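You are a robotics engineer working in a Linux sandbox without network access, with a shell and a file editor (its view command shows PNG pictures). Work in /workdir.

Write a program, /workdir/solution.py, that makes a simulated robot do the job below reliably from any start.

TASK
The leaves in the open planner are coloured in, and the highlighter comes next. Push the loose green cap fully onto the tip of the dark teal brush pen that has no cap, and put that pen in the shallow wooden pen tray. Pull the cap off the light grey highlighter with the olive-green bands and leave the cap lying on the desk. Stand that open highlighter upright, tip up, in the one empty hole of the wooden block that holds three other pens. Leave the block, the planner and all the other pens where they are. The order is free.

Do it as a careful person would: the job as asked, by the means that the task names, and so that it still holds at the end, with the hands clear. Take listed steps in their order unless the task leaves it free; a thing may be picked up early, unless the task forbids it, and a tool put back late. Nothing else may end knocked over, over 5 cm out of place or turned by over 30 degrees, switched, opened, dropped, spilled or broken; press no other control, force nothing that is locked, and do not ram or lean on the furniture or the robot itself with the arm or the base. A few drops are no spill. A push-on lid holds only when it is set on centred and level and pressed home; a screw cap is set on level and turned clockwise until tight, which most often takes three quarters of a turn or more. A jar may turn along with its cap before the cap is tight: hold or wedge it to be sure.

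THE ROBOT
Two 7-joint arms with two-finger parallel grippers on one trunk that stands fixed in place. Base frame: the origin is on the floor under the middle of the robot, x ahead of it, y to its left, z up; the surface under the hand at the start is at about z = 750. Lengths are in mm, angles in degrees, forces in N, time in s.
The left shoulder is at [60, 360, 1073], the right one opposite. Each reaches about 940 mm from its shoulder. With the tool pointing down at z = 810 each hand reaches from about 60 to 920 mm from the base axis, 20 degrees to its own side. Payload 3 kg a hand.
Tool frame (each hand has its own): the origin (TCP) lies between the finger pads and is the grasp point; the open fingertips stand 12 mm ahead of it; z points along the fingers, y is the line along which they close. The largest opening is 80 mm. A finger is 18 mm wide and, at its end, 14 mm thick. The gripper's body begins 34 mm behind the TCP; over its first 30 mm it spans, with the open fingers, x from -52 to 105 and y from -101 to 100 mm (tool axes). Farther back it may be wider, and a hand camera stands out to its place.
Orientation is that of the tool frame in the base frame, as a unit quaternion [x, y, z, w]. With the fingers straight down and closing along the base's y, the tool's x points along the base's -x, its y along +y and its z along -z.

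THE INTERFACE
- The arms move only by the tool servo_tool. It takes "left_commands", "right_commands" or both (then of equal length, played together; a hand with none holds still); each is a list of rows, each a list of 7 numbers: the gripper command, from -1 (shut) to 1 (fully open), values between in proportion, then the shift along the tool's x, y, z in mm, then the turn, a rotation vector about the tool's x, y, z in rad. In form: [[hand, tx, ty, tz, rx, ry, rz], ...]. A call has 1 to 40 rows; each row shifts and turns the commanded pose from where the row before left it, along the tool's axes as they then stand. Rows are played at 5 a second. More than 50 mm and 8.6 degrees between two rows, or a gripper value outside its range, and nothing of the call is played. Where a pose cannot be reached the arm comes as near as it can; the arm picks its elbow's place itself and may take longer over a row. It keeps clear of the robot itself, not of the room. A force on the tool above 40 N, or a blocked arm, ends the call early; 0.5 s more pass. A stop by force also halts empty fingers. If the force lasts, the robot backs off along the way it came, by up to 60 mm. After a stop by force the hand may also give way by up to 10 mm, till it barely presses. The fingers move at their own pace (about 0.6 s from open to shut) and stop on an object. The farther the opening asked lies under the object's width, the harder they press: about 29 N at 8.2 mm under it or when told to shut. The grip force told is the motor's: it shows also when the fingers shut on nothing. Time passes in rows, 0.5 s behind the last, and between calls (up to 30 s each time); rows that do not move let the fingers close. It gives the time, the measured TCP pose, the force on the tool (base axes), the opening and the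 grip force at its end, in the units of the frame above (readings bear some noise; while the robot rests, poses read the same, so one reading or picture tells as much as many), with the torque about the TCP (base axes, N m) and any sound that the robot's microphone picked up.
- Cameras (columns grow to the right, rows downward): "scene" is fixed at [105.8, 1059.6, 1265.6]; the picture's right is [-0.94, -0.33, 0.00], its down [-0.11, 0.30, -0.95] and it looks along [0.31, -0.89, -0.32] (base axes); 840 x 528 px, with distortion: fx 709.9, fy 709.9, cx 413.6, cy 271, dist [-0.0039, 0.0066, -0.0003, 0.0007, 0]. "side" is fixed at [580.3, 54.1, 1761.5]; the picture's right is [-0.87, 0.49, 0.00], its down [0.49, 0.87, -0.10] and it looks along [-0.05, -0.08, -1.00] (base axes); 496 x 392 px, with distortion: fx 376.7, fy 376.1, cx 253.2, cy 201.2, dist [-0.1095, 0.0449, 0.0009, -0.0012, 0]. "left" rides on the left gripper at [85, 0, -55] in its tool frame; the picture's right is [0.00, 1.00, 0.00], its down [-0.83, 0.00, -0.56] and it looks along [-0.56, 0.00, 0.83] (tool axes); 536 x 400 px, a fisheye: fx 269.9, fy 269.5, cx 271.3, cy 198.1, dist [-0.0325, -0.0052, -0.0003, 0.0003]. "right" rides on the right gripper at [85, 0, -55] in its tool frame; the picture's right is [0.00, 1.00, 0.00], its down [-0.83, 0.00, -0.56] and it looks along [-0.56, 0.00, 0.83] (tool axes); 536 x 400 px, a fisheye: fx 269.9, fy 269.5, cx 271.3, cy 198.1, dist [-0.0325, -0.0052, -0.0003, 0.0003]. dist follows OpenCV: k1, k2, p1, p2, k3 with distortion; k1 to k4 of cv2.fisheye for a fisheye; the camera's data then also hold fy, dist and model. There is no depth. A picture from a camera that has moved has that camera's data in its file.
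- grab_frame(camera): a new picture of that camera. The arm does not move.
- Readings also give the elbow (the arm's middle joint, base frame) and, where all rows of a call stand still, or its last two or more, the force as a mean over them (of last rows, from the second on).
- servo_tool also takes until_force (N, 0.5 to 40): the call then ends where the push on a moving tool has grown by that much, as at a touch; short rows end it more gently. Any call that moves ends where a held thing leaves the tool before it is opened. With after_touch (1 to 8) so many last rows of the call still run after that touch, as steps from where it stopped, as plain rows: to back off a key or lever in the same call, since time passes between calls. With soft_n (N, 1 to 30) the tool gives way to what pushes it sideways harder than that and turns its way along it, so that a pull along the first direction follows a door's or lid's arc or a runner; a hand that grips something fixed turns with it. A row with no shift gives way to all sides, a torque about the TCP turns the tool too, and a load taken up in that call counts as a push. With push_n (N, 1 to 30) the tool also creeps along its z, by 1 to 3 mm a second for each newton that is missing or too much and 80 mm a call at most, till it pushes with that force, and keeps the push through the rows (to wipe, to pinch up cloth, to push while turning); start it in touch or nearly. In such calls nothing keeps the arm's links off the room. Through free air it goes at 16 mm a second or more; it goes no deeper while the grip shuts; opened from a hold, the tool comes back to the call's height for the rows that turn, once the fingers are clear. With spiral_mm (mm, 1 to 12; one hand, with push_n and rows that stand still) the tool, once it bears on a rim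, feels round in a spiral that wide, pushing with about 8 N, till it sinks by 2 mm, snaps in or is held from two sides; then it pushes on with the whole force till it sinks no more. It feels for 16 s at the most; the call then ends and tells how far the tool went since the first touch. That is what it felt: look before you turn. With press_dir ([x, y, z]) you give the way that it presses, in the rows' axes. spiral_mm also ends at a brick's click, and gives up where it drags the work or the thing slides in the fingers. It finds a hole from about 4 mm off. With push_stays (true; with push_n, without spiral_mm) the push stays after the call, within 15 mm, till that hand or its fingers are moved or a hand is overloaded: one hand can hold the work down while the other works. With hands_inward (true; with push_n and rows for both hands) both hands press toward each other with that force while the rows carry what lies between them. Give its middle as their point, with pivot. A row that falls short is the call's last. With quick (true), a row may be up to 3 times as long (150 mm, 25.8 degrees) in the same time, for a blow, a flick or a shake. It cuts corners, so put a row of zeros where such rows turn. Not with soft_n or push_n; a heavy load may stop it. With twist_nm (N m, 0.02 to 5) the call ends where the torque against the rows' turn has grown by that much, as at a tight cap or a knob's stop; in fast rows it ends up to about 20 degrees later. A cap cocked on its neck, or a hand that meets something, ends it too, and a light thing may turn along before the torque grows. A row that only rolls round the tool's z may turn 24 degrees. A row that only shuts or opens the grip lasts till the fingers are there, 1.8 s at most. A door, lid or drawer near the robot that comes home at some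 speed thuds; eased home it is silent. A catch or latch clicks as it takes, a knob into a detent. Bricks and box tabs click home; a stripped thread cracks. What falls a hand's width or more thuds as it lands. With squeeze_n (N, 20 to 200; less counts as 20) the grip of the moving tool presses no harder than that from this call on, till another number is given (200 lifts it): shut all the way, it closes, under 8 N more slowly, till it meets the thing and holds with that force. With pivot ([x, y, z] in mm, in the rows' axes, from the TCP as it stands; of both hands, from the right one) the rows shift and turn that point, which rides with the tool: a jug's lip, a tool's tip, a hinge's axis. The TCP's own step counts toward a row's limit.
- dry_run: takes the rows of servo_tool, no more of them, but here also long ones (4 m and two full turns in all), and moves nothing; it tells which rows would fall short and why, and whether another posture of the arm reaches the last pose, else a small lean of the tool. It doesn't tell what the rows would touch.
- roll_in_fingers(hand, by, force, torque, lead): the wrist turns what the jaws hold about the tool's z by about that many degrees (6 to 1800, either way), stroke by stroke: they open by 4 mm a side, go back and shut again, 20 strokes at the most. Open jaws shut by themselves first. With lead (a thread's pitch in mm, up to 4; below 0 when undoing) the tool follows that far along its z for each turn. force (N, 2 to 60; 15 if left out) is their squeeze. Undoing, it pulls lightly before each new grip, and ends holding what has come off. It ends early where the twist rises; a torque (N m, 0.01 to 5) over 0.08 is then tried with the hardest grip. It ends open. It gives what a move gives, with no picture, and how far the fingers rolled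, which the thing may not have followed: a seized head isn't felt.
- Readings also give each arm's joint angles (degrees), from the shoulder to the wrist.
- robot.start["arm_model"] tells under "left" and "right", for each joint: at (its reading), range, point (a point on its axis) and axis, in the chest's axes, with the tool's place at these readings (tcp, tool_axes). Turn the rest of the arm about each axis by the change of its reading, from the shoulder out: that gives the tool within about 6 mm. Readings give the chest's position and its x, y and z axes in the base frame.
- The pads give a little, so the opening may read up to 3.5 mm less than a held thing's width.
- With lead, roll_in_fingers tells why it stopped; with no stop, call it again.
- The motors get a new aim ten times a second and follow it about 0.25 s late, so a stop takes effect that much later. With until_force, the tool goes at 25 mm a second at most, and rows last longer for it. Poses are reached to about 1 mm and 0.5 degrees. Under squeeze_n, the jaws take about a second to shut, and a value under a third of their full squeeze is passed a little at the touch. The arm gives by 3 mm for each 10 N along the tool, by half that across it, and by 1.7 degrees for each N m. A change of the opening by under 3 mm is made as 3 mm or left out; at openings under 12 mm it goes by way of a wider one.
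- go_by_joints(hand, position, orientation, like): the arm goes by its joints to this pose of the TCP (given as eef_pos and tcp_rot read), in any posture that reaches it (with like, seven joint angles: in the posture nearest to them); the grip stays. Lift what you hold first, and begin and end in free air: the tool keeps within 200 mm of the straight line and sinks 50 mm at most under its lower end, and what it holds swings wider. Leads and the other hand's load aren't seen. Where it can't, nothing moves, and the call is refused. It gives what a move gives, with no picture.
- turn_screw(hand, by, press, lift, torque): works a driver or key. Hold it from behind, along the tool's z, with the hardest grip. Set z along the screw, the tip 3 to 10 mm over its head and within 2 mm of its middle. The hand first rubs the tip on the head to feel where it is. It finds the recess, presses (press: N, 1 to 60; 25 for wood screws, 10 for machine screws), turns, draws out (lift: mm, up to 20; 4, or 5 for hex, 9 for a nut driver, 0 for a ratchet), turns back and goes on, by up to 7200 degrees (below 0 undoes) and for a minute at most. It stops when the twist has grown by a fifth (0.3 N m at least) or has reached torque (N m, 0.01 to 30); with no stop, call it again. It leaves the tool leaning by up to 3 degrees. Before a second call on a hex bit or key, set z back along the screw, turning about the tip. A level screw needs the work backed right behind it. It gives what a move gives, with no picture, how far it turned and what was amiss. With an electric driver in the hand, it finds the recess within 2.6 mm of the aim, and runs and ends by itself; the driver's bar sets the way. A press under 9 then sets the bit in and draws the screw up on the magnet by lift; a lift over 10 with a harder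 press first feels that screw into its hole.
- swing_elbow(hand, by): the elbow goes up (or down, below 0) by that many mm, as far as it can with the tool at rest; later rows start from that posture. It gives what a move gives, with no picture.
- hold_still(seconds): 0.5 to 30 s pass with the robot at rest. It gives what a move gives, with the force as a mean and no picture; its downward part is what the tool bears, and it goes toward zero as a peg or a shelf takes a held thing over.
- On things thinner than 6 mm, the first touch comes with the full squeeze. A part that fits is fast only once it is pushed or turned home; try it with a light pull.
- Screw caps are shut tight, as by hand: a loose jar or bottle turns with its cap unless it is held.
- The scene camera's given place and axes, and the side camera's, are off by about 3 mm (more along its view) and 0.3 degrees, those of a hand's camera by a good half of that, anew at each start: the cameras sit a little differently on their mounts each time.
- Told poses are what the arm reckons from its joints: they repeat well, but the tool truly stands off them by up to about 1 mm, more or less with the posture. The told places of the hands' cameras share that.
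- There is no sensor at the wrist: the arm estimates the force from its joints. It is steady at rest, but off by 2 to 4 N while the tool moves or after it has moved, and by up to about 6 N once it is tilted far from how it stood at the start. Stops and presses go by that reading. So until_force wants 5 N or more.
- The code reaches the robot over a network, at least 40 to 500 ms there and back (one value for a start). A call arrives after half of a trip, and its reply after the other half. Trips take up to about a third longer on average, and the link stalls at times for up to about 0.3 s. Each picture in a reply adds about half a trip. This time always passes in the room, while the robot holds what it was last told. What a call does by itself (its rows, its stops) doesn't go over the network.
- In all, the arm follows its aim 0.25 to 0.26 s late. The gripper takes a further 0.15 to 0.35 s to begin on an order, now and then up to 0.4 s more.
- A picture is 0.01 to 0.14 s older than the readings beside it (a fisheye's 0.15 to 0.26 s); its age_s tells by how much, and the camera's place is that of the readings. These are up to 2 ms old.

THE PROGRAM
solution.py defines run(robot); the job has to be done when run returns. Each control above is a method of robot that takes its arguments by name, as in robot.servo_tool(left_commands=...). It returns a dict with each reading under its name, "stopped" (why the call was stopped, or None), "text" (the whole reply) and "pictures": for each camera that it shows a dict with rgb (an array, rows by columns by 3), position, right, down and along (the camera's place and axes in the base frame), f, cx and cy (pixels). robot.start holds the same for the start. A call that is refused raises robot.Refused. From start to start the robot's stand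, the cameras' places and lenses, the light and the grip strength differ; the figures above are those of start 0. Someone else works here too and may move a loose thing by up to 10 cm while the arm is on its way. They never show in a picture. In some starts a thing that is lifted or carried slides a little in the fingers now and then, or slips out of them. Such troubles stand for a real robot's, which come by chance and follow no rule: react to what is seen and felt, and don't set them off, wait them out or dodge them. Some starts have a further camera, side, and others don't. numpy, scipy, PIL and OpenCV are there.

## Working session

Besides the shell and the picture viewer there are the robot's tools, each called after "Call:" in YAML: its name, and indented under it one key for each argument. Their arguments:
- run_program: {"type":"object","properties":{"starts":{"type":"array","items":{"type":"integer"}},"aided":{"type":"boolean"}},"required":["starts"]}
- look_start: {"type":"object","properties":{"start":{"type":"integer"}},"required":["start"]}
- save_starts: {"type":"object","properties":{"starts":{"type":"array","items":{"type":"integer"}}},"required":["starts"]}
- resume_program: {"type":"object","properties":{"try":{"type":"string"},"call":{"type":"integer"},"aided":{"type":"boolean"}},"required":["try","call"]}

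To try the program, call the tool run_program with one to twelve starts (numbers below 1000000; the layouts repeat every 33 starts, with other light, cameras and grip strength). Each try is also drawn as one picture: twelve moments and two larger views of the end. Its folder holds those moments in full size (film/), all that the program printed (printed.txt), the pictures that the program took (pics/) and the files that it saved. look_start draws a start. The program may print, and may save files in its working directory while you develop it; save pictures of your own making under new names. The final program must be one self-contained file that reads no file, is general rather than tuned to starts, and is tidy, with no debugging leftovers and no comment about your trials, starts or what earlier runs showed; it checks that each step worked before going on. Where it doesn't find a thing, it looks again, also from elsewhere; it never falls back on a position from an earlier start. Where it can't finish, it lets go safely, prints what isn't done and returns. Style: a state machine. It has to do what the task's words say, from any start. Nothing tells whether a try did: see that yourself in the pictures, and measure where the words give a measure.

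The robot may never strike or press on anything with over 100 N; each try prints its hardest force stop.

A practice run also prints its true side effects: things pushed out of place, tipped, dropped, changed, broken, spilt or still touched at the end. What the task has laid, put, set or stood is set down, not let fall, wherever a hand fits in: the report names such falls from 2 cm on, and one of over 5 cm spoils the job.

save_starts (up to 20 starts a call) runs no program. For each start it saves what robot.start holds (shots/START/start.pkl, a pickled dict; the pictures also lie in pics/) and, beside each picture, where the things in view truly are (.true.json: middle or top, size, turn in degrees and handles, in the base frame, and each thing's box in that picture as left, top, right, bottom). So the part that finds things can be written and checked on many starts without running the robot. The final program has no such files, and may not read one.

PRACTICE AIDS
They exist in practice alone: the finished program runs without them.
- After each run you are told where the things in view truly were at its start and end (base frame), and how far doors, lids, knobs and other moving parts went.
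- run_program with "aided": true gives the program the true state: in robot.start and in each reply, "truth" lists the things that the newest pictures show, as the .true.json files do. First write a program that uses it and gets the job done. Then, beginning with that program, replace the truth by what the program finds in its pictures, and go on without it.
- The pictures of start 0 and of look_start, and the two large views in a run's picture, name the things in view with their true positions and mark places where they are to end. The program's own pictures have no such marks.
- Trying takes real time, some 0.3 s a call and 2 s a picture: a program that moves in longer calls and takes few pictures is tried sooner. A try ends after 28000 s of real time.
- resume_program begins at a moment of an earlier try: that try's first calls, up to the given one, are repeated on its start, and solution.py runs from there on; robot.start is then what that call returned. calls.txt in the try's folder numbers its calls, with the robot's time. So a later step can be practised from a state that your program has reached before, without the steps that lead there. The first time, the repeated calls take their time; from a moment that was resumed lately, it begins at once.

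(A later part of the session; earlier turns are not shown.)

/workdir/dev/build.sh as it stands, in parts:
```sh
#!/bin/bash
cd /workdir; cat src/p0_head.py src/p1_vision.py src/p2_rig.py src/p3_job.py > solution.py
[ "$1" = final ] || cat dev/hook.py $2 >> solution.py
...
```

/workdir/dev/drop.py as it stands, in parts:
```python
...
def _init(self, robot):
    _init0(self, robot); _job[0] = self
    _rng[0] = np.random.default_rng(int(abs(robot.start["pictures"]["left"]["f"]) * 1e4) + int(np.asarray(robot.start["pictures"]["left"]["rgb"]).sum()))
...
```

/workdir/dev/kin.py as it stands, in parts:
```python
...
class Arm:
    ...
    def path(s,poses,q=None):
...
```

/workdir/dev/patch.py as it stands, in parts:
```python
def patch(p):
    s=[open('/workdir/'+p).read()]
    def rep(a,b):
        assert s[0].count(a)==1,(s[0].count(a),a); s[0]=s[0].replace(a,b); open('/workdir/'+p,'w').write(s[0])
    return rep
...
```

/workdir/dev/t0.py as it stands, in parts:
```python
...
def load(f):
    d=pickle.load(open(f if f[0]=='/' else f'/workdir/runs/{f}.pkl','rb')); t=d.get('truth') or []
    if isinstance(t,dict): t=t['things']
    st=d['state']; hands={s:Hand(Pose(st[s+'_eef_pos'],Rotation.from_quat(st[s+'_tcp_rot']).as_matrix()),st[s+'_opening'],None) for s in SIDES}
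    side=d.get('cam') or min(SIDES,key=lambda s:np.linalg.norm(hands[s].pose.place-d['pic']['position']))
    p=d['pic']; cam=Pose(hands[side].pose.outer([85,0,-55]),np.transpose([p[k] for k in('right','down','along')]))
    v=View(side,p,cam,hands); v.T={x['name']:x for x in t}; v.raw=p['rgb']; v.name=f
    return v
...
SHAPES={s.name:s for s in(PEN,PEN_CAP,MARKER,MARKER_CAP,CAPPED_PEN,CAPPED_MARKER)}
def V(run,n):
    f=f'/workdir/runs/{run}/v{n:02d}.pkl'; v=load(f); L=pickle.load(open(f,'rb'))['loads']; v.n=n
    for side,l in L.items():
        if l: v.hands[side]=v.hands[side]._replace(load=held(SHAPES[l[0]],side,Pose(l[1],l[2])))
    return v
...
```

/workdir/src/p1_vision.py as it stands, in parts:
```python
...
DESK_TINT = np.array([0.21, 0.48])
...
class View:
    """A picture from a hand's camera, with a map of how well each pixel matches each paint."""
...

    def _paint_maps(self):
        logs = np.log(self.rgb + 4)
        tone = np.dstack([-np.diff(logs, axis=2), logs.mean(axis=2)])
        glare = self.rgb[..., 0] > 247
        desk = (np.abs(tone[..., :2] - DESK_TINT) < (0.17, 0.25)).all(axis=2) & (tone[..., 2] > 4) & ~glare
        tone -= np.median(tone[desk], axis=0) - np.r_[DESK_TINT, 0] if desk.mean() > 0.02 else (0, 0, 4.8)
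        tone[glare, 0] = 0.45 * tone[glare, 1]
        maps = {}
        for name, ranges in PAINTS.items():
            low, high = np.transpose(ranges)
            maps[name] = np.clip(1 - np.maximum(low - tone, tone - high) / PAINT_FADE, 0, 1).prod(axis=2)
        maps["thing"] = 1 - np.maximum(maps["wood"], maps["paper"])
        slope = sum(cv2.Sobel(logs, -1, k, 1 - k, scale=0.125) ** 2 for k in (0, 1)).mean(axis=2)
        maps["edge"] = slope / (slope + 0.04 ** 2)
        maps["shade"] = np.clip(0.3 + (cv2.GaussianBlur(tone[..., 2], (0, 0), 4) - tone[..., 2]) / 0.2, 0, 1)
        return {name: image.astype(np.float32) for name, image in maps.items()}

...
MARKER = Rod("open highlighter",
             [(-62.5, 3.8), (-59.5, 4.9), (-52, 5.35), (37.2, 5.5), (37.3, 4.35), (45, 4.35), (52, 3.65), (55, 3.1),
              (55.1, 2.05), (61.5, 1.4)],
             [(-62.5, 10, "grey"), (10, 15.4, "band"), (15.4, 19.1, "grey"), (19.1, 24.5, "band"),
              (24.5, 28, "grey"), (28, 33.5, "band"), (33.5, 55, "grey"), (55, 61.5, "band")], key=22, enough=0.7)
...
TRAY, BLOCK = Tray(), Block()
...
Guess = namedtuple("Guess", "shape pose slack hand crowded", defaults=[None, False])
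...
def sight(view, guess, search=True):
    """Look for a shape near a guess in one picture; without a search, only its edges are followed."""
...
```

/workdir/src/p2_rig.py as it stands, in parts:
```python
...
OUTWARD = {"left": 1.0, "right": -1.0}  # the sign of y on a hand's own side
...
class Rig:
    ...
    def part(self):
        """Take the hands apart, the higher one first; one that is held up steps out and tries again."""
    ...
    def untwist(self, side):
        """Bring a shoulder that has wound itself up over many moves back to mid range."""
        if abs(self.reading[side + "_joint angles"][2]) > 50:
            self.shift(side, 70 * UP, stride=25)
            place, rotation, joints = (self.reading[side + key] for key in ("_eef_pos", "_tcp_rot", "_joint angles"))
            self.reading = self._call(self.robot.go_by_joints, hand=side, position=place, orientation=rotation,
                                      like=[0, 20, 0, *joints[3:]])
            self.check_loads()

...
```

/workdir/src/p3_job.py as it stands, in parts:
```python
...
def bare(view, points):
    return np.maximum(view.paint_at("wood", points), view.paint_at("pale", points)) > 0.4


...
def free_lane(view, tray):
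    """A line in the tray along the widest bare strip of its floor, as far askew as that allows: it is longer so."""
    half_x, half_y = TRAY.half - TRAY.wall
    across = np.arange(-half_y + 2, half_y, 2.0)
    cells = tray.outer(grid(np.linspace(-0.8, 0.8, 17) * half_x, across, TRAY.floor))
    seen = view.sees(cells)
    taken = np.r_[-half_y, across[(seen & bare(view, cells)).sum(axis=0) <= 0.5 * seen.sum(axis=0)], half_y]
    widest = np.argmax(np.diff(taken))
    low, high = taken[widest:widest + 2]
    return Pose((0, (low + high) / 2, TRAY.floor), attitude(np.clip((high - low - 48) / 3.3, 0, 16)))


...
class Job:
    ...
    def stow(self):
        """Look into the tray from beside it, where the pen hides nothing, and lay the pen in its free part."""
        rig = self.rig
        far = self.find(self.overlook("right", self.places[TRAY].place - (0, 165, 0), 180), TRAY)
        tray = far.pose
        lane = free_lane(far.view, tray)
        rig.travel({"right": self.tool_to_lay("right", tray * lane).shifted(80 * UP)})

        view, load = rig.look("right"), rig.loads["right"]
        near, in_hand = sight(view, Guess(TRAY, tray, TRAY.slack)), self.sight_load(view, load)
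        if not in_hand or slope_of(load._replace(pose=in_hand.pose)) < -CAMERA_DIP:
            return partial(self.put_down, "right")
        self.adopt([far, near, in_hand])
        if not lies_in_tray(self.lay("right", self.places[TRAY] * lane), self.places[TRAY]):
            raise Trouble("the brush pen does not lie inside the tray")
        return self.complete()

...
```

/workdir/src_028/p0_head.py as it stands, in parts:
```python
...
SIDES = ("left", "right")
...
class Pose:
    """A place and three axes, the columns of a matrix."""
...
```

View /workdir/view/a.png

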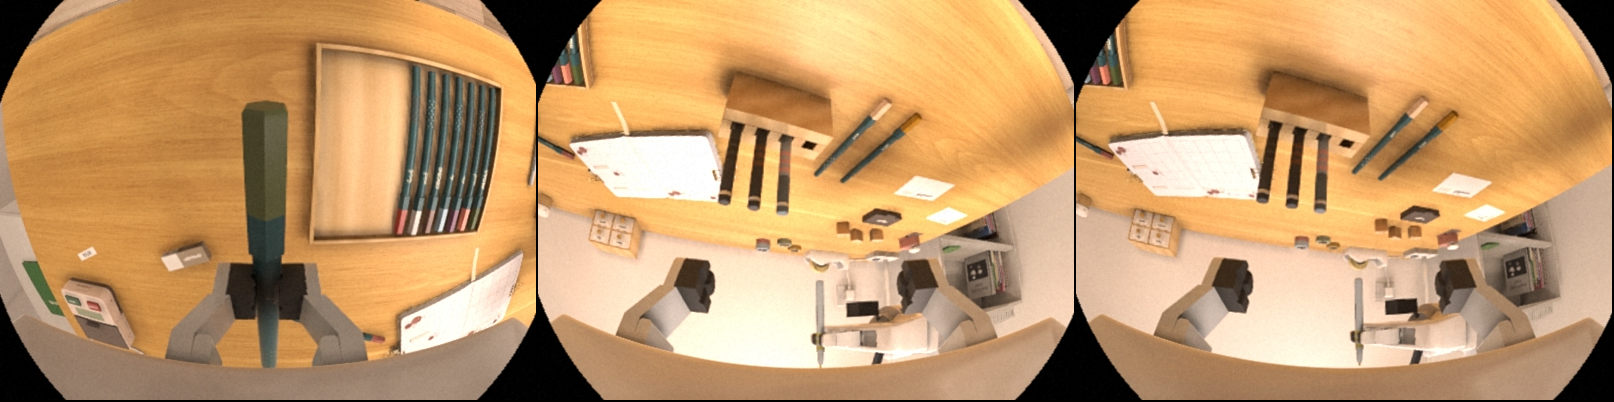

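```bash
cd /workdir; cat > dev/wb.py <<'E'
exec(open('/workdir/dev/t0.py').read())
import re
def refs(v):
    logs=np.log(v.rgb+4); tone=np.dstack([-np.diff(logs,axis=2),logs.mean(axis=2)]); glare=v.rgb[...,0]>247
    desk=(np.abs(tone[...,:2]-DESK_TINT)<(0.17,0.25)).all(axis=2)&(tone[...,2]>4)&~glare
    return np.median(tone[desk],axis=0),glare.mean()
done=set(); out=[]
for d in sorted(glob.glob('/workdir/runs/0[123]*_start*'),reverse=True):
    run=d.split('/')[-1]; k=int(run.split('start')[1])
    if k in done or not os.path.exists(d+'/printed.txt'): continue
    m=re.search(r'STAND\n(?:.*\n)*?    (?:scan|see ) v(\d+)r wooden block +([\d.]+)/',open(d+'/printed.txt').read())
    if not m or not os.path.exists(f'{d}/v{int(m[1]):02d}.pkl'): continue
    done.add(k); r,g=refs(load(f'{d}/v{int(m[1]):02d}.pkl')); out.append((float(m[2]),run,m[1],g,r))
for o in sorted(out)[:14]: print(*o[:3],'glare %.2f'%o[3],o[4])
print(len(out),np.round(sorted(o[3] for o in out),2))
E
python3 dev/wb.py
```

```text
0.54 031_start4 33 glare 0.48 [0.29 0.39 4.97]
0.93 017_start23 32 glare 0.52 [0.27 0.46 5.  ]
0.93 027_start55 33 glare 0.07 [0.22 0.48 5.04]
0.93 027_start56 37 glare 0.19 [0.18 0.48 5.11]
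0.94 014_start17 32 glare 0.26 [0.19 0.43 5.15]
0.94 015_start20 35 glare 0.00 [0.17 0.45 5.04]
0.94 019_start29 32 glare 0.00 [0.26 0.5  4.83]
0.94 020_start9 37 glare 0.00 [0.22 0.48 4.87]
0.94 022_start2 125 glare 0.17 [0.23 0.48 5.07]
0.94 027_start58 33 glare 0.40 [0.19 0.45 5.08]
0.94 027_start63 33 glare 0.00 [0.21 0.44 4.93]
0.95 014_start7 32 glare 0.07 [0.18 0.48 5.09]
0.95 015_start19 32 glare 0.10 [0.16 0.43 5.15]
0.95 015_start21 32 glare 0.06 [0.21 0.47 5.07]
52 [0.   0.   0.   0.   0.   0.   0.   0.   0.   0.   0.   0.   0.   0.   0.   0.   0.   0.   0.01 0.01 0.02 0.02 0.03 0.03 0.03 0.04 0.04 0.05 0.06 0.06 0.07 0.07 0.07
 0.08 0.08 0.09 0.1  0.1  0.1  0.17 0.17 0.17 0.19 0.2  0.26 0.28 0.29 0.29 0.38 0.4  0.48 0.52]
```

```bash
cd /workdir; python3 - <<'E'
exec(open('dev/patch.py').read())
rep=patch('src/p1_vision.py')
rep("""        tone -= np.median(tone[desk]""","""        desk &= self._rays() @ self.camera.axes[2] < -0.25  # in warm light the walls have much the same tint
        tone -= np.median(tone[desk]""")
rep("""    def _paint_maps(self):""",'''    def _rays(self):
        """Roughly the direction in which each pixel looks, in the camera's axes."""
        bearings = (np.dstack(np.indices(self.rgb.shape[:2])[::-1]) - self.centre) / self.focal
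        angles = np.linalg.norm(bearings, axis=2, keepdims=True)
        return np.dstack([bearings * np.sinc(angles / np.pi), np.cos(angles)])

    def _paint_maps(self):''')
rep=patch('src/p3_job.py')
rep("""(seen & bare(view, cells)).sum(axis=0) <= 0.5 * seen.sum(axis=0)""","""(seen & bare(view, cells)).sum(axis=0) < 0.55 * seen.sum(axis=0)""")
rep('''        """Look into the tray from beside it, where the pen hides nothing, and lay the pen in its free part."""
''','')
rep("self.places[TRAY].place - (0, 165, 0), 180)","self.places[TRAY].place + (0, 70 * OUTWARD[\"right\"], 0), 180)")
E
cat > dev/wb2.py <<'E'
exec(open('/workdir/dev/t0.py').read())
import re
def refs(v):
    logs=np.log(v.rgb+4); tone=np.dstack([-np.diff(logs,axis=2),logs.mean(axis=2)]); glare=v.rgb[...,0]>247
    desk=(np.abs(tone[...,:2]-DESK_TINT)<(0.17,0.25)).all(axis=2)&(tone[...,2]>4)&~glare
    d2=desk&(v._rays()@v.camera.axes[2]<-0.25)
    return np.median(tone[desk],axis=0),np.median(tone[d2],axis=0),d2.mean()
rays=View._rays
for run in sys.argv[1:]:
    txt=open(f'/workdir/runs/{run}/printed.txt').read(); big=0
    for f in sorted(glob.glob(f'/workdir/runs/{run}/v*.pkl'))[:45]:
        n=int(f.split('/v')[1][:-4]); v=V(run,n); a,b,m=refs(v)
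        if (np.abs(a-b)>(0.015,0.025,0.08)).any() or m<0.04:
            out=[]; names=set()
            for x in re.finditer(r'    see  v%02d. (.*?)(\*?) +([\d.]+)/([\d.]+) \[(.*?)\] az(\S+) el(\S+)'%n,txt):
                if x[1] in names: continue
                names.add(x[1]); sh={**SHAPES,'wooden block':BLOCK,'pen tray':TRAY}[x[1]]
                pose=Pose(np.array(x[5].split(),float),Rotation.from_euler('ZY',[float(x[6]),-float(x[7])],degrees=True).as_matrix())
                hand=[s for s in SIDES if v.hands[s].load and v.hands[s].load.shape.name.split()[-1]==sh.name.split()[-1]] if x[2] else [None]
                if not hand or (sh is MARKER and not x[2]): continue
                out.append('%s %s>%.2f'%(x[1][:9],x[3],sight(v,Guess(sh,pose,np.array(sh.slack)/3,hand[0])).score))
            print(run,n,'%.2f'%m,(b-a).round(2),*out)
E
(python3 dev/wb2.py 031_start4 027_start58 027_start55 029_start2 > /tmp/n1 & python3 dev/wb2.py 027_start52 027_start56 031_start3 027_start63 > /tmp/n2; wait); cat /tmp/n1 /tmp/n2
```

```text
031_start4 17 0.16 [0.01 0.03 0.02] green cap 0.89>0.95 brush pen 0.93>0.92
031_start4 33 0.14 [0.05 0.17 0.03] wooden bl 0.54>0.95
031_start4 42 0.23 [0.01 0.06 0.07] wooden bl 0.91>0.95
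031_start4 45 0.31 [0.01 0.04 0.07] wooden bl 0.90>0.95 open high 0.77>0.77
```

```bash
cd /workdir; sed -i 's/_joint angles"\]\[2\]) > 50:/_joint angles"][2]) > 80:/' src/p2_rig.py; grep -n "> 80" src/p2_rig.py
sed -i 's/^_DROP = .*/_DROP = dict(SHAPES=(CAPPED_MARKER, MARKER), P=1 \/ 70, MOST=3, UNTIL="withdraw", SKIP={"mate", "press", "stow"})/' dev/drop.py
sed -i 's/    _init0(self, robot); _job\[0\] = self/    _init0(self, robot); _job[0] = self; self.done |= _DROP.get("SKIP", set())/' dev/drop.py
dev/build.sh dev dev/drop.py
```

```text
212:        if abs(self.reading[side + "_joint angles"][2]) > 80:
1607 solution.py
```

Call:
run_program:
  starts: [5,6,7,8,12,13]
  aided: true

```text
start 5: the program ran to its end; ended at 173 s after 64 calls; force stops 0; side effects: none; picture: runs/032_start5/film.png
truly, at the start (base frame, mm): sage brush pen middle [768.0, -104.0, 767.0], turned 13.0 degrees; pen tray top [450.0, -150.0, 755.0], turned -90.0 degrees; olive highlighter middle [418.0, 100.0, 756.0], turned -90.0 degrees; marker stand's hole top [520.0, 256.0, 754.0], turned 90.0 degrees; blush highlighter cap middle [521.0, 230.0, 872.0], turned 180.0 degrees; sepia fineliner cap middle [521.0, 204.0, 872.0], turned 180.0 degrees; black fineliner cap middle [521.0, 178.0, 872.0], turned 180.0 degrees; blush highlighter middle [520.0, 230.0, 816.0], turned 180.0 degrees; sepia fineliner middle [520.0, 204.0, 816.0], turned 180.0 degrees; black fineliner middle [520.0, 178.0, 816.0], turned 180.0 degrees; brick pen cap middle [520.0, -167.0, 761.0], turned -90.0 degrees; mist pen cap middle [522.0, -147.0, 761.0], turned -90.0 degrees; cocoa pen cap middle [521.0, -126.0, 761.0], turned -90.0 degrees; brick brush pen middle [444.0, -167.0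, 760.0], turned -90.0 degrees; mist brush pen middle [446.0, -147.0, 760.0], turned -90.0 degrees; sky pen cap middle [520.0, -106.0, 761.0], turned -90.0 degrees
truly, at the end (base frame, mm): sage brush pen middle [768.0, -104.0, 767.0], turned 13.0 degrees; pen tray top [450.0, -150.0, 755.0], turned -90.0 degrees; olive highlighter middle [521.0, 257.0, 816.0], turned -1.0 degrees; marker stand's hole top [520.0, 256.0, 754.0], turned 90.0 degrees; olive highlighter cap middle [642.0, -246.0, 755.0], turned -171.0 degrees; rose brush pen middle [717.0, -217.0, 755.0], turned 154.0 degrees; black fineliner cap middle [521.0, 178.0, 872.0], turned 180.0 degrees; sepia fineliner cap middle [521.0, 204.0, 872.0], turned 180.0 degrees; eraser middle [580.0, -420.0, 756.0], turned -70.0 degrees; brick pen cap middle [520.0, -167.0, 761.0], turned -90.0 degrees; sage pen cap middle [670.0, 48.0, 767.0], turned 151.0 degrees; rose pen cap middle [751.0, -149.0, 756.0], turned 154.0 degrees; left calendar page middle [727.0, 116.0, 762.0], its own corners [[609.0, 146.0, 764.0], [653.0, 16.0, 759.0], [847.0, 84.0, 759.0], [799.0, 214.0, 764.0]], 100% lying open; blush highlighter cap middle [521.0, 230.0, 872.0], turned 180.0 degrees; mist pen cap middle [522.0, -147.0, 761.0], turned -90.0 degrees; planner cover middle [726.0, 118.0, 757.0], turned to 177.9 degrees (shut 0.0, open 180.0)
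truly, parts that move: binder clip lever turns from 0 (shut) to 67 (open) degrees: 32.9 at the start, 32.9 to 32.9 on the way, 32.9 at the end; planner cover turns from 0 (shut) to 180 (open) degrees: 177.9 at the start, 177.9 to 177.9 on the way, 177.9 at the end; binder clip lever turns from 0 (shut) to 68 (open) degrees: 31.4 at the start, 31.4 to 31.4 on the way, 31.4 at the end; binder clip lever turns from 0 (shut) to 67 (open) degrees: 32.9 at the start, 32.9 to 32.9 on the way, 32.9 at the end; label printer's power key slides from 0 (shut) to 2 (open) mm: -0 at the start, -0 to -0 on the way, -0 at the end
                                                                                                                                                                                                                                                                                                                                                                                                                                                                                                                                                                                                                                                                                                                                                                                                                                                                                                                                                                                                                                                                                                                                                                                                                                                                                                                                                                                                                                                                                                                                                                                                                                                                                                                                                                                                                                                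                                                                                                                                                                                                                                                                                                                                                                                                                                                                                                                                                                                                                                                               
END 172.7 c64 {} ['lay_cap', 'mate', 'press', 'stand', 'stow', 'uncap', 'withdraw']

start 6: the program ran to its end; ended at 266 s after 117 calls; force stops 0; side effects: none; picture: runs/032_start6/film.png
truly, at the start (base frame, mm): sage brush pen middle [818.0, -104.0, 767.0], turned 13.0 degrees; pen tray top [500.0, -150.0, 755.0], turned -90.0 degrees; olive highlighter middle [468.0, 100.0, 756.0], turned -90.0 degrees; marker stand's hole top [570.0, 256.0, 754.0], turned 90.0 degrees; blush highlighter cap middle [571.0, 230.0, 872.0], turned 180.0 degrees; sepia fineliner cap middle [571.0, 204.0, 872.0], turned 180.0 degrees; black fineliner cap middle [571.0, 178.0, 872.0], turned 180.0 degrees; blush highlighter middle [570.0, 230.0, 816.0], turned 180.0 degrees; sepia fineliner middle [570.0, 204.0, 816.0], turned 180.0 degrees; black fineliner middle [570.0, 178.0, 816.0], turned 180.0 degrees; marker stand middle [570.0, 217.0, 779.0], turned 90.0 degrees; sand pen cap middle [535.0, 330.0, 756.0], turned 90.0 degrees; ochre pen cap middle [535.0, 380.0, 756.0], turned 90.0 degrees; sand brush pen middle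 [611.0, 330.0, 755.0], turned 90.0 degrees; ochre brush pen middle [611.0, 380.0, 755.0], turned 90.0 degrees; brick pen cap middle [570.0, -167.0, 761.0], turned -90.0 degrees
truly, at the end (base frame, mm): sage brush pen middle [818.0, -104.0, 767.0], turned 13.0 degrees; pen tray top [500.0, -150.0, 755.0], turned -90.0 degrees; olive highlighter middle [570.0, 256.0, 816.0], turned -28.0 degrees; marker stand's hole top [570.0, 256.0, 754.0], turned 90.0 degrees; olive highlighter cap middle [644.0, -248.0, 755.0], turned -173.0 degrees; black fineliner cap middle [571.0, 178.0, 872.0], turned 180.0 degrees; sepia fineliner cap middle [571.0, 204.0, 872.0], turned 180.0 degrees; blush highlighter cap middle [571.0, 230.0, 872.0], turned 180.0 degrees; rose brush pen middle [767.0, -217.0, 755.0], turned 154.0 degrees; brick pen cap middle [570.0, -167.0, 761.0], turned -90.0 degrees; eraser middle [630.0, -420.0, 756.0], turned -70.0 degrees; mist pen cap middle [572.0, -147.0, 761.0], turned -90.0 degrees; black fineliner middle [570.0, 178.0, 816.0], turned 180.0 degrees; cocoa pen cap middle [571.0, -126.0, 761.0], turned -90.0 degrees; sage pen cap middle [720.0, 48.0, 767.0], turned 151.0 degrees; sepia fineliner middle [570.0, 204.0, 816.0], turned 180.0 degrees
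truly, parts that move: binder clip lever turns from 0 (shut) to 67 (open) degrees: 32.9 at the start, 32.9 to 32.9 on the way, 32.9 at the end; planner cover turns from 0 (shut) to 180 (open) degrees: 177.9 at the start, 177.9 to 177.9 on the way, 177.9 at the end; label printer's power key slides from 0 (shut) to 2 (open) mm: -0 at the start, -0 to -0 on the way, -0 at the end; print key slides from 0 (shut) to 2 (open) mm: -0 at the start, -0 to -0 on the way, -0 at the end; cassette flap turns from 0 (shut) to 110 (open) degrees: -0 at the start, -0 to -0 on the way, -0 at the end
                                                                                                                                                                                                                                                                                                                                                                                                                                                                                                                                                                                                                                                                                                                                                                                                                                                                                                                                                                                                                                                                                                                                                                                                                                                                                                                                                                                                                                                                                                                                                                                                                                                                                                                                                                                                                                                                                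                                                                                                                                                                                                                                                                                                                                                                                                                                                                                                                                                                                                                    
END 266.4 c117 {'uncap': 1} ['lay_cap', 'mate', 'press', 'stand', 'stow', 'uncap', 'withdraw']

start 7: the program ran to its end; ended at 628 s after 268 calls; force stops 0; side effects: none; picture: runs/032_start7/film.png
truly, at the start (base frame, mm): sage brush pen middle [768.0, -154.0, 767.0], turned 13.0 degrees; pen tray top [450.0, -200.0, 755.0], turned -90.0 degrees; olive highlighter middle [418.0, 50.0, 756.0], turned -90.0 degrees; marker stand's hole top [520.0, 206.0, 754.0], turned 90.0 degrees; blush highlighter cap middle [521.0, 180.0, 872.0], turned 180.0 degrees; sepia fineliner cap middle [521.0, 154.0, 872.0], turned 180.0 degrees; black fineliner cap middle [521.0, 128.0, 872.0], turned 180.0 degrees; blush highlighter middle [520.0, 180.0, 816.0], turned 180.0 degrees; sepia fineliner middle [520.0, 154.0, 816.0], turned 180.0 degrees; sand brush pen middle [561.0, 280.0, 755.0], turned 90.0 degrees; black fineliner middle [520.0, 128.0, 816.0], turned 180.0 degrees; ochre brush pen middle [561.0, 330.0, 755.0], turned 90.0 degrees; marker stand middle [520.0, 167.0, 779.0], turned 90.0 degrees; sand pen cap middle [485.0, 280.0, 756.0], turned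 90.0 degrees; ochre pen cap middle [485.0, 330.0, 756.0], turned 90.0 degrees; binder clip lever middle [701.0, 131.0, 765.0], turned to 32.9 degrees (shut 0.0, open 67.0)
truly, at the end (base frame, mm): sage brush pen middle [768.0, -154.0, 767.0], turned 13.0 degrees; pen tray top [450.0, -200.0, 755.0], turned -90.0 degrees; olive highlighter middle [520.0, 206.0, 816.0], turned -2.0 degrees; marker stand's hole top [520.0, 206.0, 754.0], turned 90.0 degrees; blush highlighter cap middle [521.0, 180.0, 872.0], turned 180.0 degrees; binder clip lever middle [701.0, 131.0, 765.0], turned to 32.9 degrees (shut 0.0, open 67.0); sepia fineliner cap middle [521.0, 154.0, 872.0], turned 180.0 degrees; olive highlighter cap middle [641.0, -244.0, 755.0], turned 90.0 degrees; black fineliner cap middle [521.0, 128.0, 872.0], turned 180.0 degrees; rose brush pen middle [717.0, -267.0, 755.0], turned 154.0 degrees; wire binder clip middle [698.0, 142.0, 752.0], turned 107.0 degrees; left calendar page middle [727.0, 66.0, 762.0], its own corners [[609.0, 96.0, 764.0], [653.0, -34.0, 759.0], [847.0, 34.0, 759.0], [799.0, 164.0, 764.0]], 100% lying open; blush highlighter middle [520.0, 180.0, 816.0], turned 180.0 degrees; sepia fineliner middle [520.0, 154.0, 816.0], turned 180.0 degrees; planner cover middle [726.0, 68.0, 757.0], turned to 177.9 degrees (shut 0.0, open 180.0); black fineliner middle [520.0, 128.0, 816.0], turned 180.0 degrees
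truly, parts that move: binder clip lever turns from 0 (shut) to 67 (open) degrees: 32.9 at the start, 32.9 to 32.9 on the way, 32.9 at the end; binder clip lever turns from 0 (shut) to 67 (open) degrees: 32.9 at the start, 32.9 to 32.9 on the way, 32.9 at the end; binder clip lever turns from 0 (shut) to 68 (open) degrees: 31.4 at the start, 31.4 to 31.4 on the way, 31.4 at the end; planner cover turns from 0 (shut) to 180 (open) degrees: 177.9 at the start, 177.9 to 177.9 on the way, 177.9 at the end; ink pad lid turns from 0 (shut) to 175 (open) degrees: -0 at the start, -0 to -0 on the way, -0 at the end; label printer's power key slides from 0 (shut) to 2 (open) mm: -0 at the start, -0 to -0 on the way, -0 at the end
                                                                                                                                                                                                                                                                                                                                                                                                                                                                                                                                                                                                                                                                                                                                                                                                                                                                                                                                                                                                                                                                                                                                                                                                                                                                                                                                                                                                                                                                                                                                                                                                                                                                                                                                    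                                                                                                                                                                                                                                                                                                                                                                                                                                                                                                                                                                                                                                                                                                                                                                        
END 628.0 c268 {'stand': 20} ['lay_cap', 'mate', 'press', 'stow', 'uncap', 'withdraw']

start 8: the program ran to its end; ended at 163 s after 64 calls; force stops 0; side effects: none; picture: runs/032_start8/film.png
truly, at the start (base frame, mm): sage brush pen middle [768.0, -104.0, 767.0], turned 13.0 degrees; pen tray top [450.0, -150.0, 755.0], turned -90.0 degrees; olive highlighter middle [418.0, 100.0, 756.0], turned -90.0 degrees; marker stand's hole top [520.0, 256.0, 754.0], turned 90.0 degrees; blush highlighter cap middle [521.0, 230.0, 872.0], turned 180.0 degrees; sepia fineliner cap middle [521.0, 204.0, 872.0], turned 180.0 degrees; black fineliner cap middle [521.0, 178.0, 872.0], turned 180.0 degrees; blush highlighter middle [520.0, 230.0, 816.0], turned 180.0 degrees; sepia fineliner middle [520.0, 204.0, 816.0], turned 180.0 degrees; black fineliner middle [520.0, 178.0, 816.0], turned 180.0 degrees; marker stand middle [520.0, 217.0, 779.0], turned 90.0 degrees; sand pen cap middle [485.0, 330.0, 756.0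], turned 90.0 degrees; sand brush pen middle [561.0, 330.0, 755.0], turned 90.0 degrees; ochre pen cap middle [485.0, 380.0, 756.0], turned 90.0 degrees; ochre brush pen middle [561.0, 380.0, 755.0], turned 90.0 degrees; brick pen cap middle [520.0, -167.0, 761.0], turned -90.0 degrees
truly, at the end (base frame, mm): sage brush pen middle [768.0, -104.0, 767.0], turned 13.0 degrees; pen tray top [450.0, -150.0, 755.0], turned -90.0 degrees; olive highlighter middle [521.0, 257.0, 816.0], turned -1.0 degrees; marker stand's hole top [520.0, 257.0, 754.0], turned 90.0 degrees; olive highlighter cap middle [634.0, -249.0, 755.0], turned -169.0 degrees; rose brush pen middle [717.0, -217.0, 755.0], turned 154.0 degrees; black fineliner cap middle [521.0, 179.0, 872.0], turned 180.0 degrees; sepia fineliner cap middle [521.0, 205.0, 872.0], turned 180.0 degrees; eraser middle [580.0, -420.0, 756.0], turned -70.0 degrees; brick pen cap middle [520.0, -167.0, 761.0], turned -90.0 degrees; sage pen cap middle [670.0, 48.0, 767.0], turned 151.0 degrees; rose pen cap middle [751.0, -149.0, 756.0], turned 154.0 degrees; left calendar page middle [727.0, 116.0, 762.0], its own corners [[609.0, 146.0, 764.0], [653.0, 16.0, 759.0], [847.0, 84.0, 759.0], [799.0, 214.0, 764.0]], 100% lying open; blush highlighter cap middle [521.0, 231.0, 872.0], turned 180.0 degrees; mist pen cap middle [522.0, -147.0, 761.0], turned -90.0 degrees; planner cover middle [726.0, 118.0, 757.0], turned to 177.9 degrees (shut 0.0, open 180.0)
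truly, parts that move: binder clip lever turns from 0 (shut) to 67 (open) degrees: 32.9 at the start, 32.9 to 32.9 on the way, 32.9 at the end; planner cover turns from 0 (shut) to 180 (open) degrees: 177.9 at the start, 177.9 to 177.9 on the way, 177.9 at the end; binder clip lever turns from 0 (shut) to 68 (open) degrees: 31.4 at the start, 31.4 to 31.4 on the way, 31.4 at the end; binder clip lever turns from 0 (shut) to 67 (open) degrees: 32.9 at the start, 32.9 to 32.9 on the way, 32.9 at the end; label printer's power key slides from 0 (shut) to 2 (open) mm: -0 at the start, -0 to -0 on the way, -0 at the end
                                                                                                                                                                                                                                                                                                                                                                                                                                                                                                                                                                                                                                                                                                                                                                                                                                                                                                                                                                                                                                                                                                                                                                                                                                                                                                                                                                                                                                                                                                                                                                                                                                                                                                                                                                                                                                                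                                                                                                                                                                                                                                                                                                                                                                                                                                                                                                                                                                                                                                                               
END 162.6 c64 {} ['lay_cap', 'mate', 'press', 'stand', 'stow', 'uncap', 'withdraw']

start 12: the program ran to its end; ended at 149 s after 64 calls; force stops 0; side effects: none; picture: runs/032_start12/film.png
truly, at the start (base frame, mm): sage brush pen middle [818.0, -104.0, 767.0], turned 13.0 degrees; pen tray top [500.0, -150.0, 755.0], turned -90.0 degrees; olive highlighter middle [468.0, 100.0, 756.0], turned -90.0 degrees; marker stand's hole top [570.0, 256.0, 754.0], turned 90.0 degrees; blush highlighter cap middle [571.0, 230.0, 872.0], turned 180.0 degrees; sepia fineliner cap middle [571.0, 204.0, 872.0], turned 180.0 degrees; black fineliner cap middle [571.0, 178.0, 872.0], turned 180.0 degrees; blush highlighter middle [570.0, 230.0, 816.0], turned 180.0 degrees; sepia fineliner middle [570.0, 204.0, 816.0], turned 180.0 degrees; black fineliner middle [570.0, 178.0, 816.0], turned 180.0 degrees; marker stand middle [570.0, 217.0, 779.0], turned 90.0 degrees; sand brush pen middle [611.0, 330.0, 755.0], turned 90.0 degrees; brick pen cap middle [570.0, -167.0, 761.0], turned -90.0 degrees; binder clip lever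 middle [751.0, 181.0, 765.0], turned to 32.9 degrees (shut 0.0, open 67.0); brick brush pen middle [494.0, -167.0, 760.0], turned -90.0 degrees; mist pen cap middle [572.0, -147.0, 761.0], turned -90.0 degrees
truly, at the end (base frame, mm): sage brush pen middle [818.0, -104.0, 767.0], turned 13.0 degrees; pen tray top [500.0, -150.0, 755.0], turned -90.0 degrees; olive highlighter middle [570.0, 257.0, 816.0], turned 0.0 degrees; marker stand's hole top [570.0, 256.0, 754.0], turned 90.0 degrees; olive highlighter cap middle [643.0, -246.0, 755.0], turned -168.0 degrees; black fineliner cap middle [571.0, 178.0, 872.0], turned 180.0 degrees; sepia fineliner cap middle [571.0, 204.0, 872.0], turned 180.0 degrees; blush highlighter cap middle [571.0, 230.0, 872.0], turned 180.0 degrees; rose brush pen middle [767.0, -217.0, 755.0], turned 154.0 degrees; brick pen cap middle [570.0, -167.0, 761.0], turned -90.0 degrees; eraser middle [630.0, -420.0, 756.0], turned -70.0 degrees; mist pen cap middle [572.0, -147.0, 761.0], turned -90.0 degrees; black fineliner middle [570.0, 178.0, 816.0], turned 180.0 degrees; cocoa pen cap middle [571.0, -126.0, 761.0], turned -90.0 degrees; sage pen cap middle [720.0, 48.0, 767.0], turned 151.0 degrees; sepia fineliner middle [570.0, 204.0, 816.0], turned 180.0 degrees
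truly, parts that move: binder clip lever turns from 0 (shut) to 67 (open) degrees: 32.9 at the start, 32.9 to 32.9 on the way, 32.9 at the end; planner cover turns from 0 (shut) to 180 (open) degrees: 177.9 at the start, 177.9 to 177.9 on the way, 177.9 at the end; label printer's power key slides from 0 (shut) to 2 (open) mm: -0 at the start, -0 to -0 on the way, -0 at the end
                                                                                                                                                                                                                                                                                                                                                                                                                                                                                                                                                                                                                                                                                                                                                                                                                                                                                                                                                                                                                                                                                                                                                                                                                                                                                                                                                                                                                                                                                                                                                                                                                                                                                                                                                                                                                                                                                                                                                                                                                                                                                                  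                                                                                                                                                                                                                                                                                                                                                                                                             
END 149.2 c64 {} ['lay_cap', 'mate', 'press', 'stand', 'stow', 'uncap', 'withdraw']

start 13: the program ran to its end; ended at 156 s after 64 calls; force stops 0; side effects: none; picture: runs/032_start13/film.png
truly, at the start (base frame, mm): sage brush pen middle [768.0, -154.0, 767.0], turned 13.0 degrees; pen tray top [450.0, -200.0, 755.0], turned -90.0 degrees; olive highlighter middle [418.0, 50.0, 756.0], turned -90.0 degrees; marker stand's hole top [520.0, 206.0, 754.0], turned 90.0 degrees; blush highlighter cap middle [521.0, 180.0, 872.0], turned -180.0 degrees; sepia fineliner cap middle [521.0, 154.0, 872.0], turned -180.0 degrees; black fineliner cap middle [521.0, 128.0, 872.0], turned -180.0 degrees; blush highlighter middle [520.0, 180.0, 816.0], turned -180.0 degrees; sepia fineliner middle [520.0, 154.0, 816.0], turned -180.0 degrees; black fineliner middle [520.0, 128.0, 816.0], turned -180.0 degrees; marker stand middle [520.0, 167.0, 779.0], turned 90.0 degrees; sand pen cap middle [485.0, 280.0, 756.0], turned 90.0 degrees; sand brush pen middle [561.0, 280.0, 755.0], turned 90.0 degrees; ochre pen cap middle [485.0, 330.0, 756.0], turned 90.0 degrees; ochre brush pen middle [561.0, 330.0, 755.0], turned 90.0 degrees; binder clip lever middle [701.0, 131.0, 765.0], turned to 32.9 degrees (shut 0.0, open 67.0)
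truly, at the end (base frame, mm): sage brush pen middle [768.0, -154.0, 767.0], turned 13.0 degrees; pen tray top [450.0, -200.0, 755.0], turned -90.0 degrees; olive highlighter middle [521.0, 208.0, 816.0], turned 0.0 degrees; marker stand's hole top [520.0, 207.0, 754.0], turned 90.0 degrees; olive highlighter cap middle [642.0, -253.0, 755.0], turned 94.0 degrees; rose brush pen middle [717.0, -267.0, 755.0], turned 154.0 degrees; black fineliner cap middle [521.0, 128.0, 872.0], turned 180.0 degrees; sepia fineliner cap middle [521.0, 154.0, 872.0], turned 180.0 degrees; rose pen cap middle [751.0, -199.0, 756.0], turned 154.0 degrees; brick pen cap middle [520.0, -217.0, 761.0], turned -90.0 degrees; blush highlighter cap middle [521.0, 180.0, 872.0], turned 180.0 degrees; mist pen cap middle [522.0, -197.0, 761.0], turned -90.0 degrees; cocoa pen cap middle [521.0, -176.0, 761.0], turned -90.0 degrees; binder clip lever middle [701.0, 131.0, 765.0], turned to 32.9 degrees (shut 0.0, open 67.0); sky pen cap middle [520.0, -156.0, 761.0], turned -90.0 degrees; left calendar page middle [727.0, 66.0, 762.0], its own corners [[609.0, 96.0, 764.0], [653.0, -34.0, 759.0], [847.0, 35.0, 759.0], [799.0, 164.0, 764.0]], 100% lying open
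truly, parts that move: binder clip lever turns from 0 (shut) to 67 (open) degrees: 32.9 at the start, 32.9 to 32.9 on the way, 32.9 at the end; binder clip lever turns from 0 (shut) to 67 (open) degrees: 32.9 at the start, 32.9 to 32.9 on the way, 32.9 at the end; binder clip lever turns from 0 (shut) to 68 (open) degrees: 31.4 at the start, 31.4 to 31.4 on the way, 31.4 at the end; planner cover turns from 0 (shut) to 180 (open) degrees: 177.9 at the start, 177.9 to 177.9 on the way, 177.9 at the end
                                                                                                                                                                                                                                                                                                                                                                                                                                                                                                                                                                                                                                                                                                                                                                                                                                                                                                                                                                                                                                                                                                                                                                                                                                                                                                                                                                                                                                                                                                                                                                                                                                                                                                                                                                                                                                                                                                                                                                    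                                                                                                                                                                                                                                                                                                                                                                                                                                                                                                                                           
END 155.5 c64 {} ['lay_cap', 'mate', 'press', 'stand', 'stow', 'uncap', 'withdraw']
```

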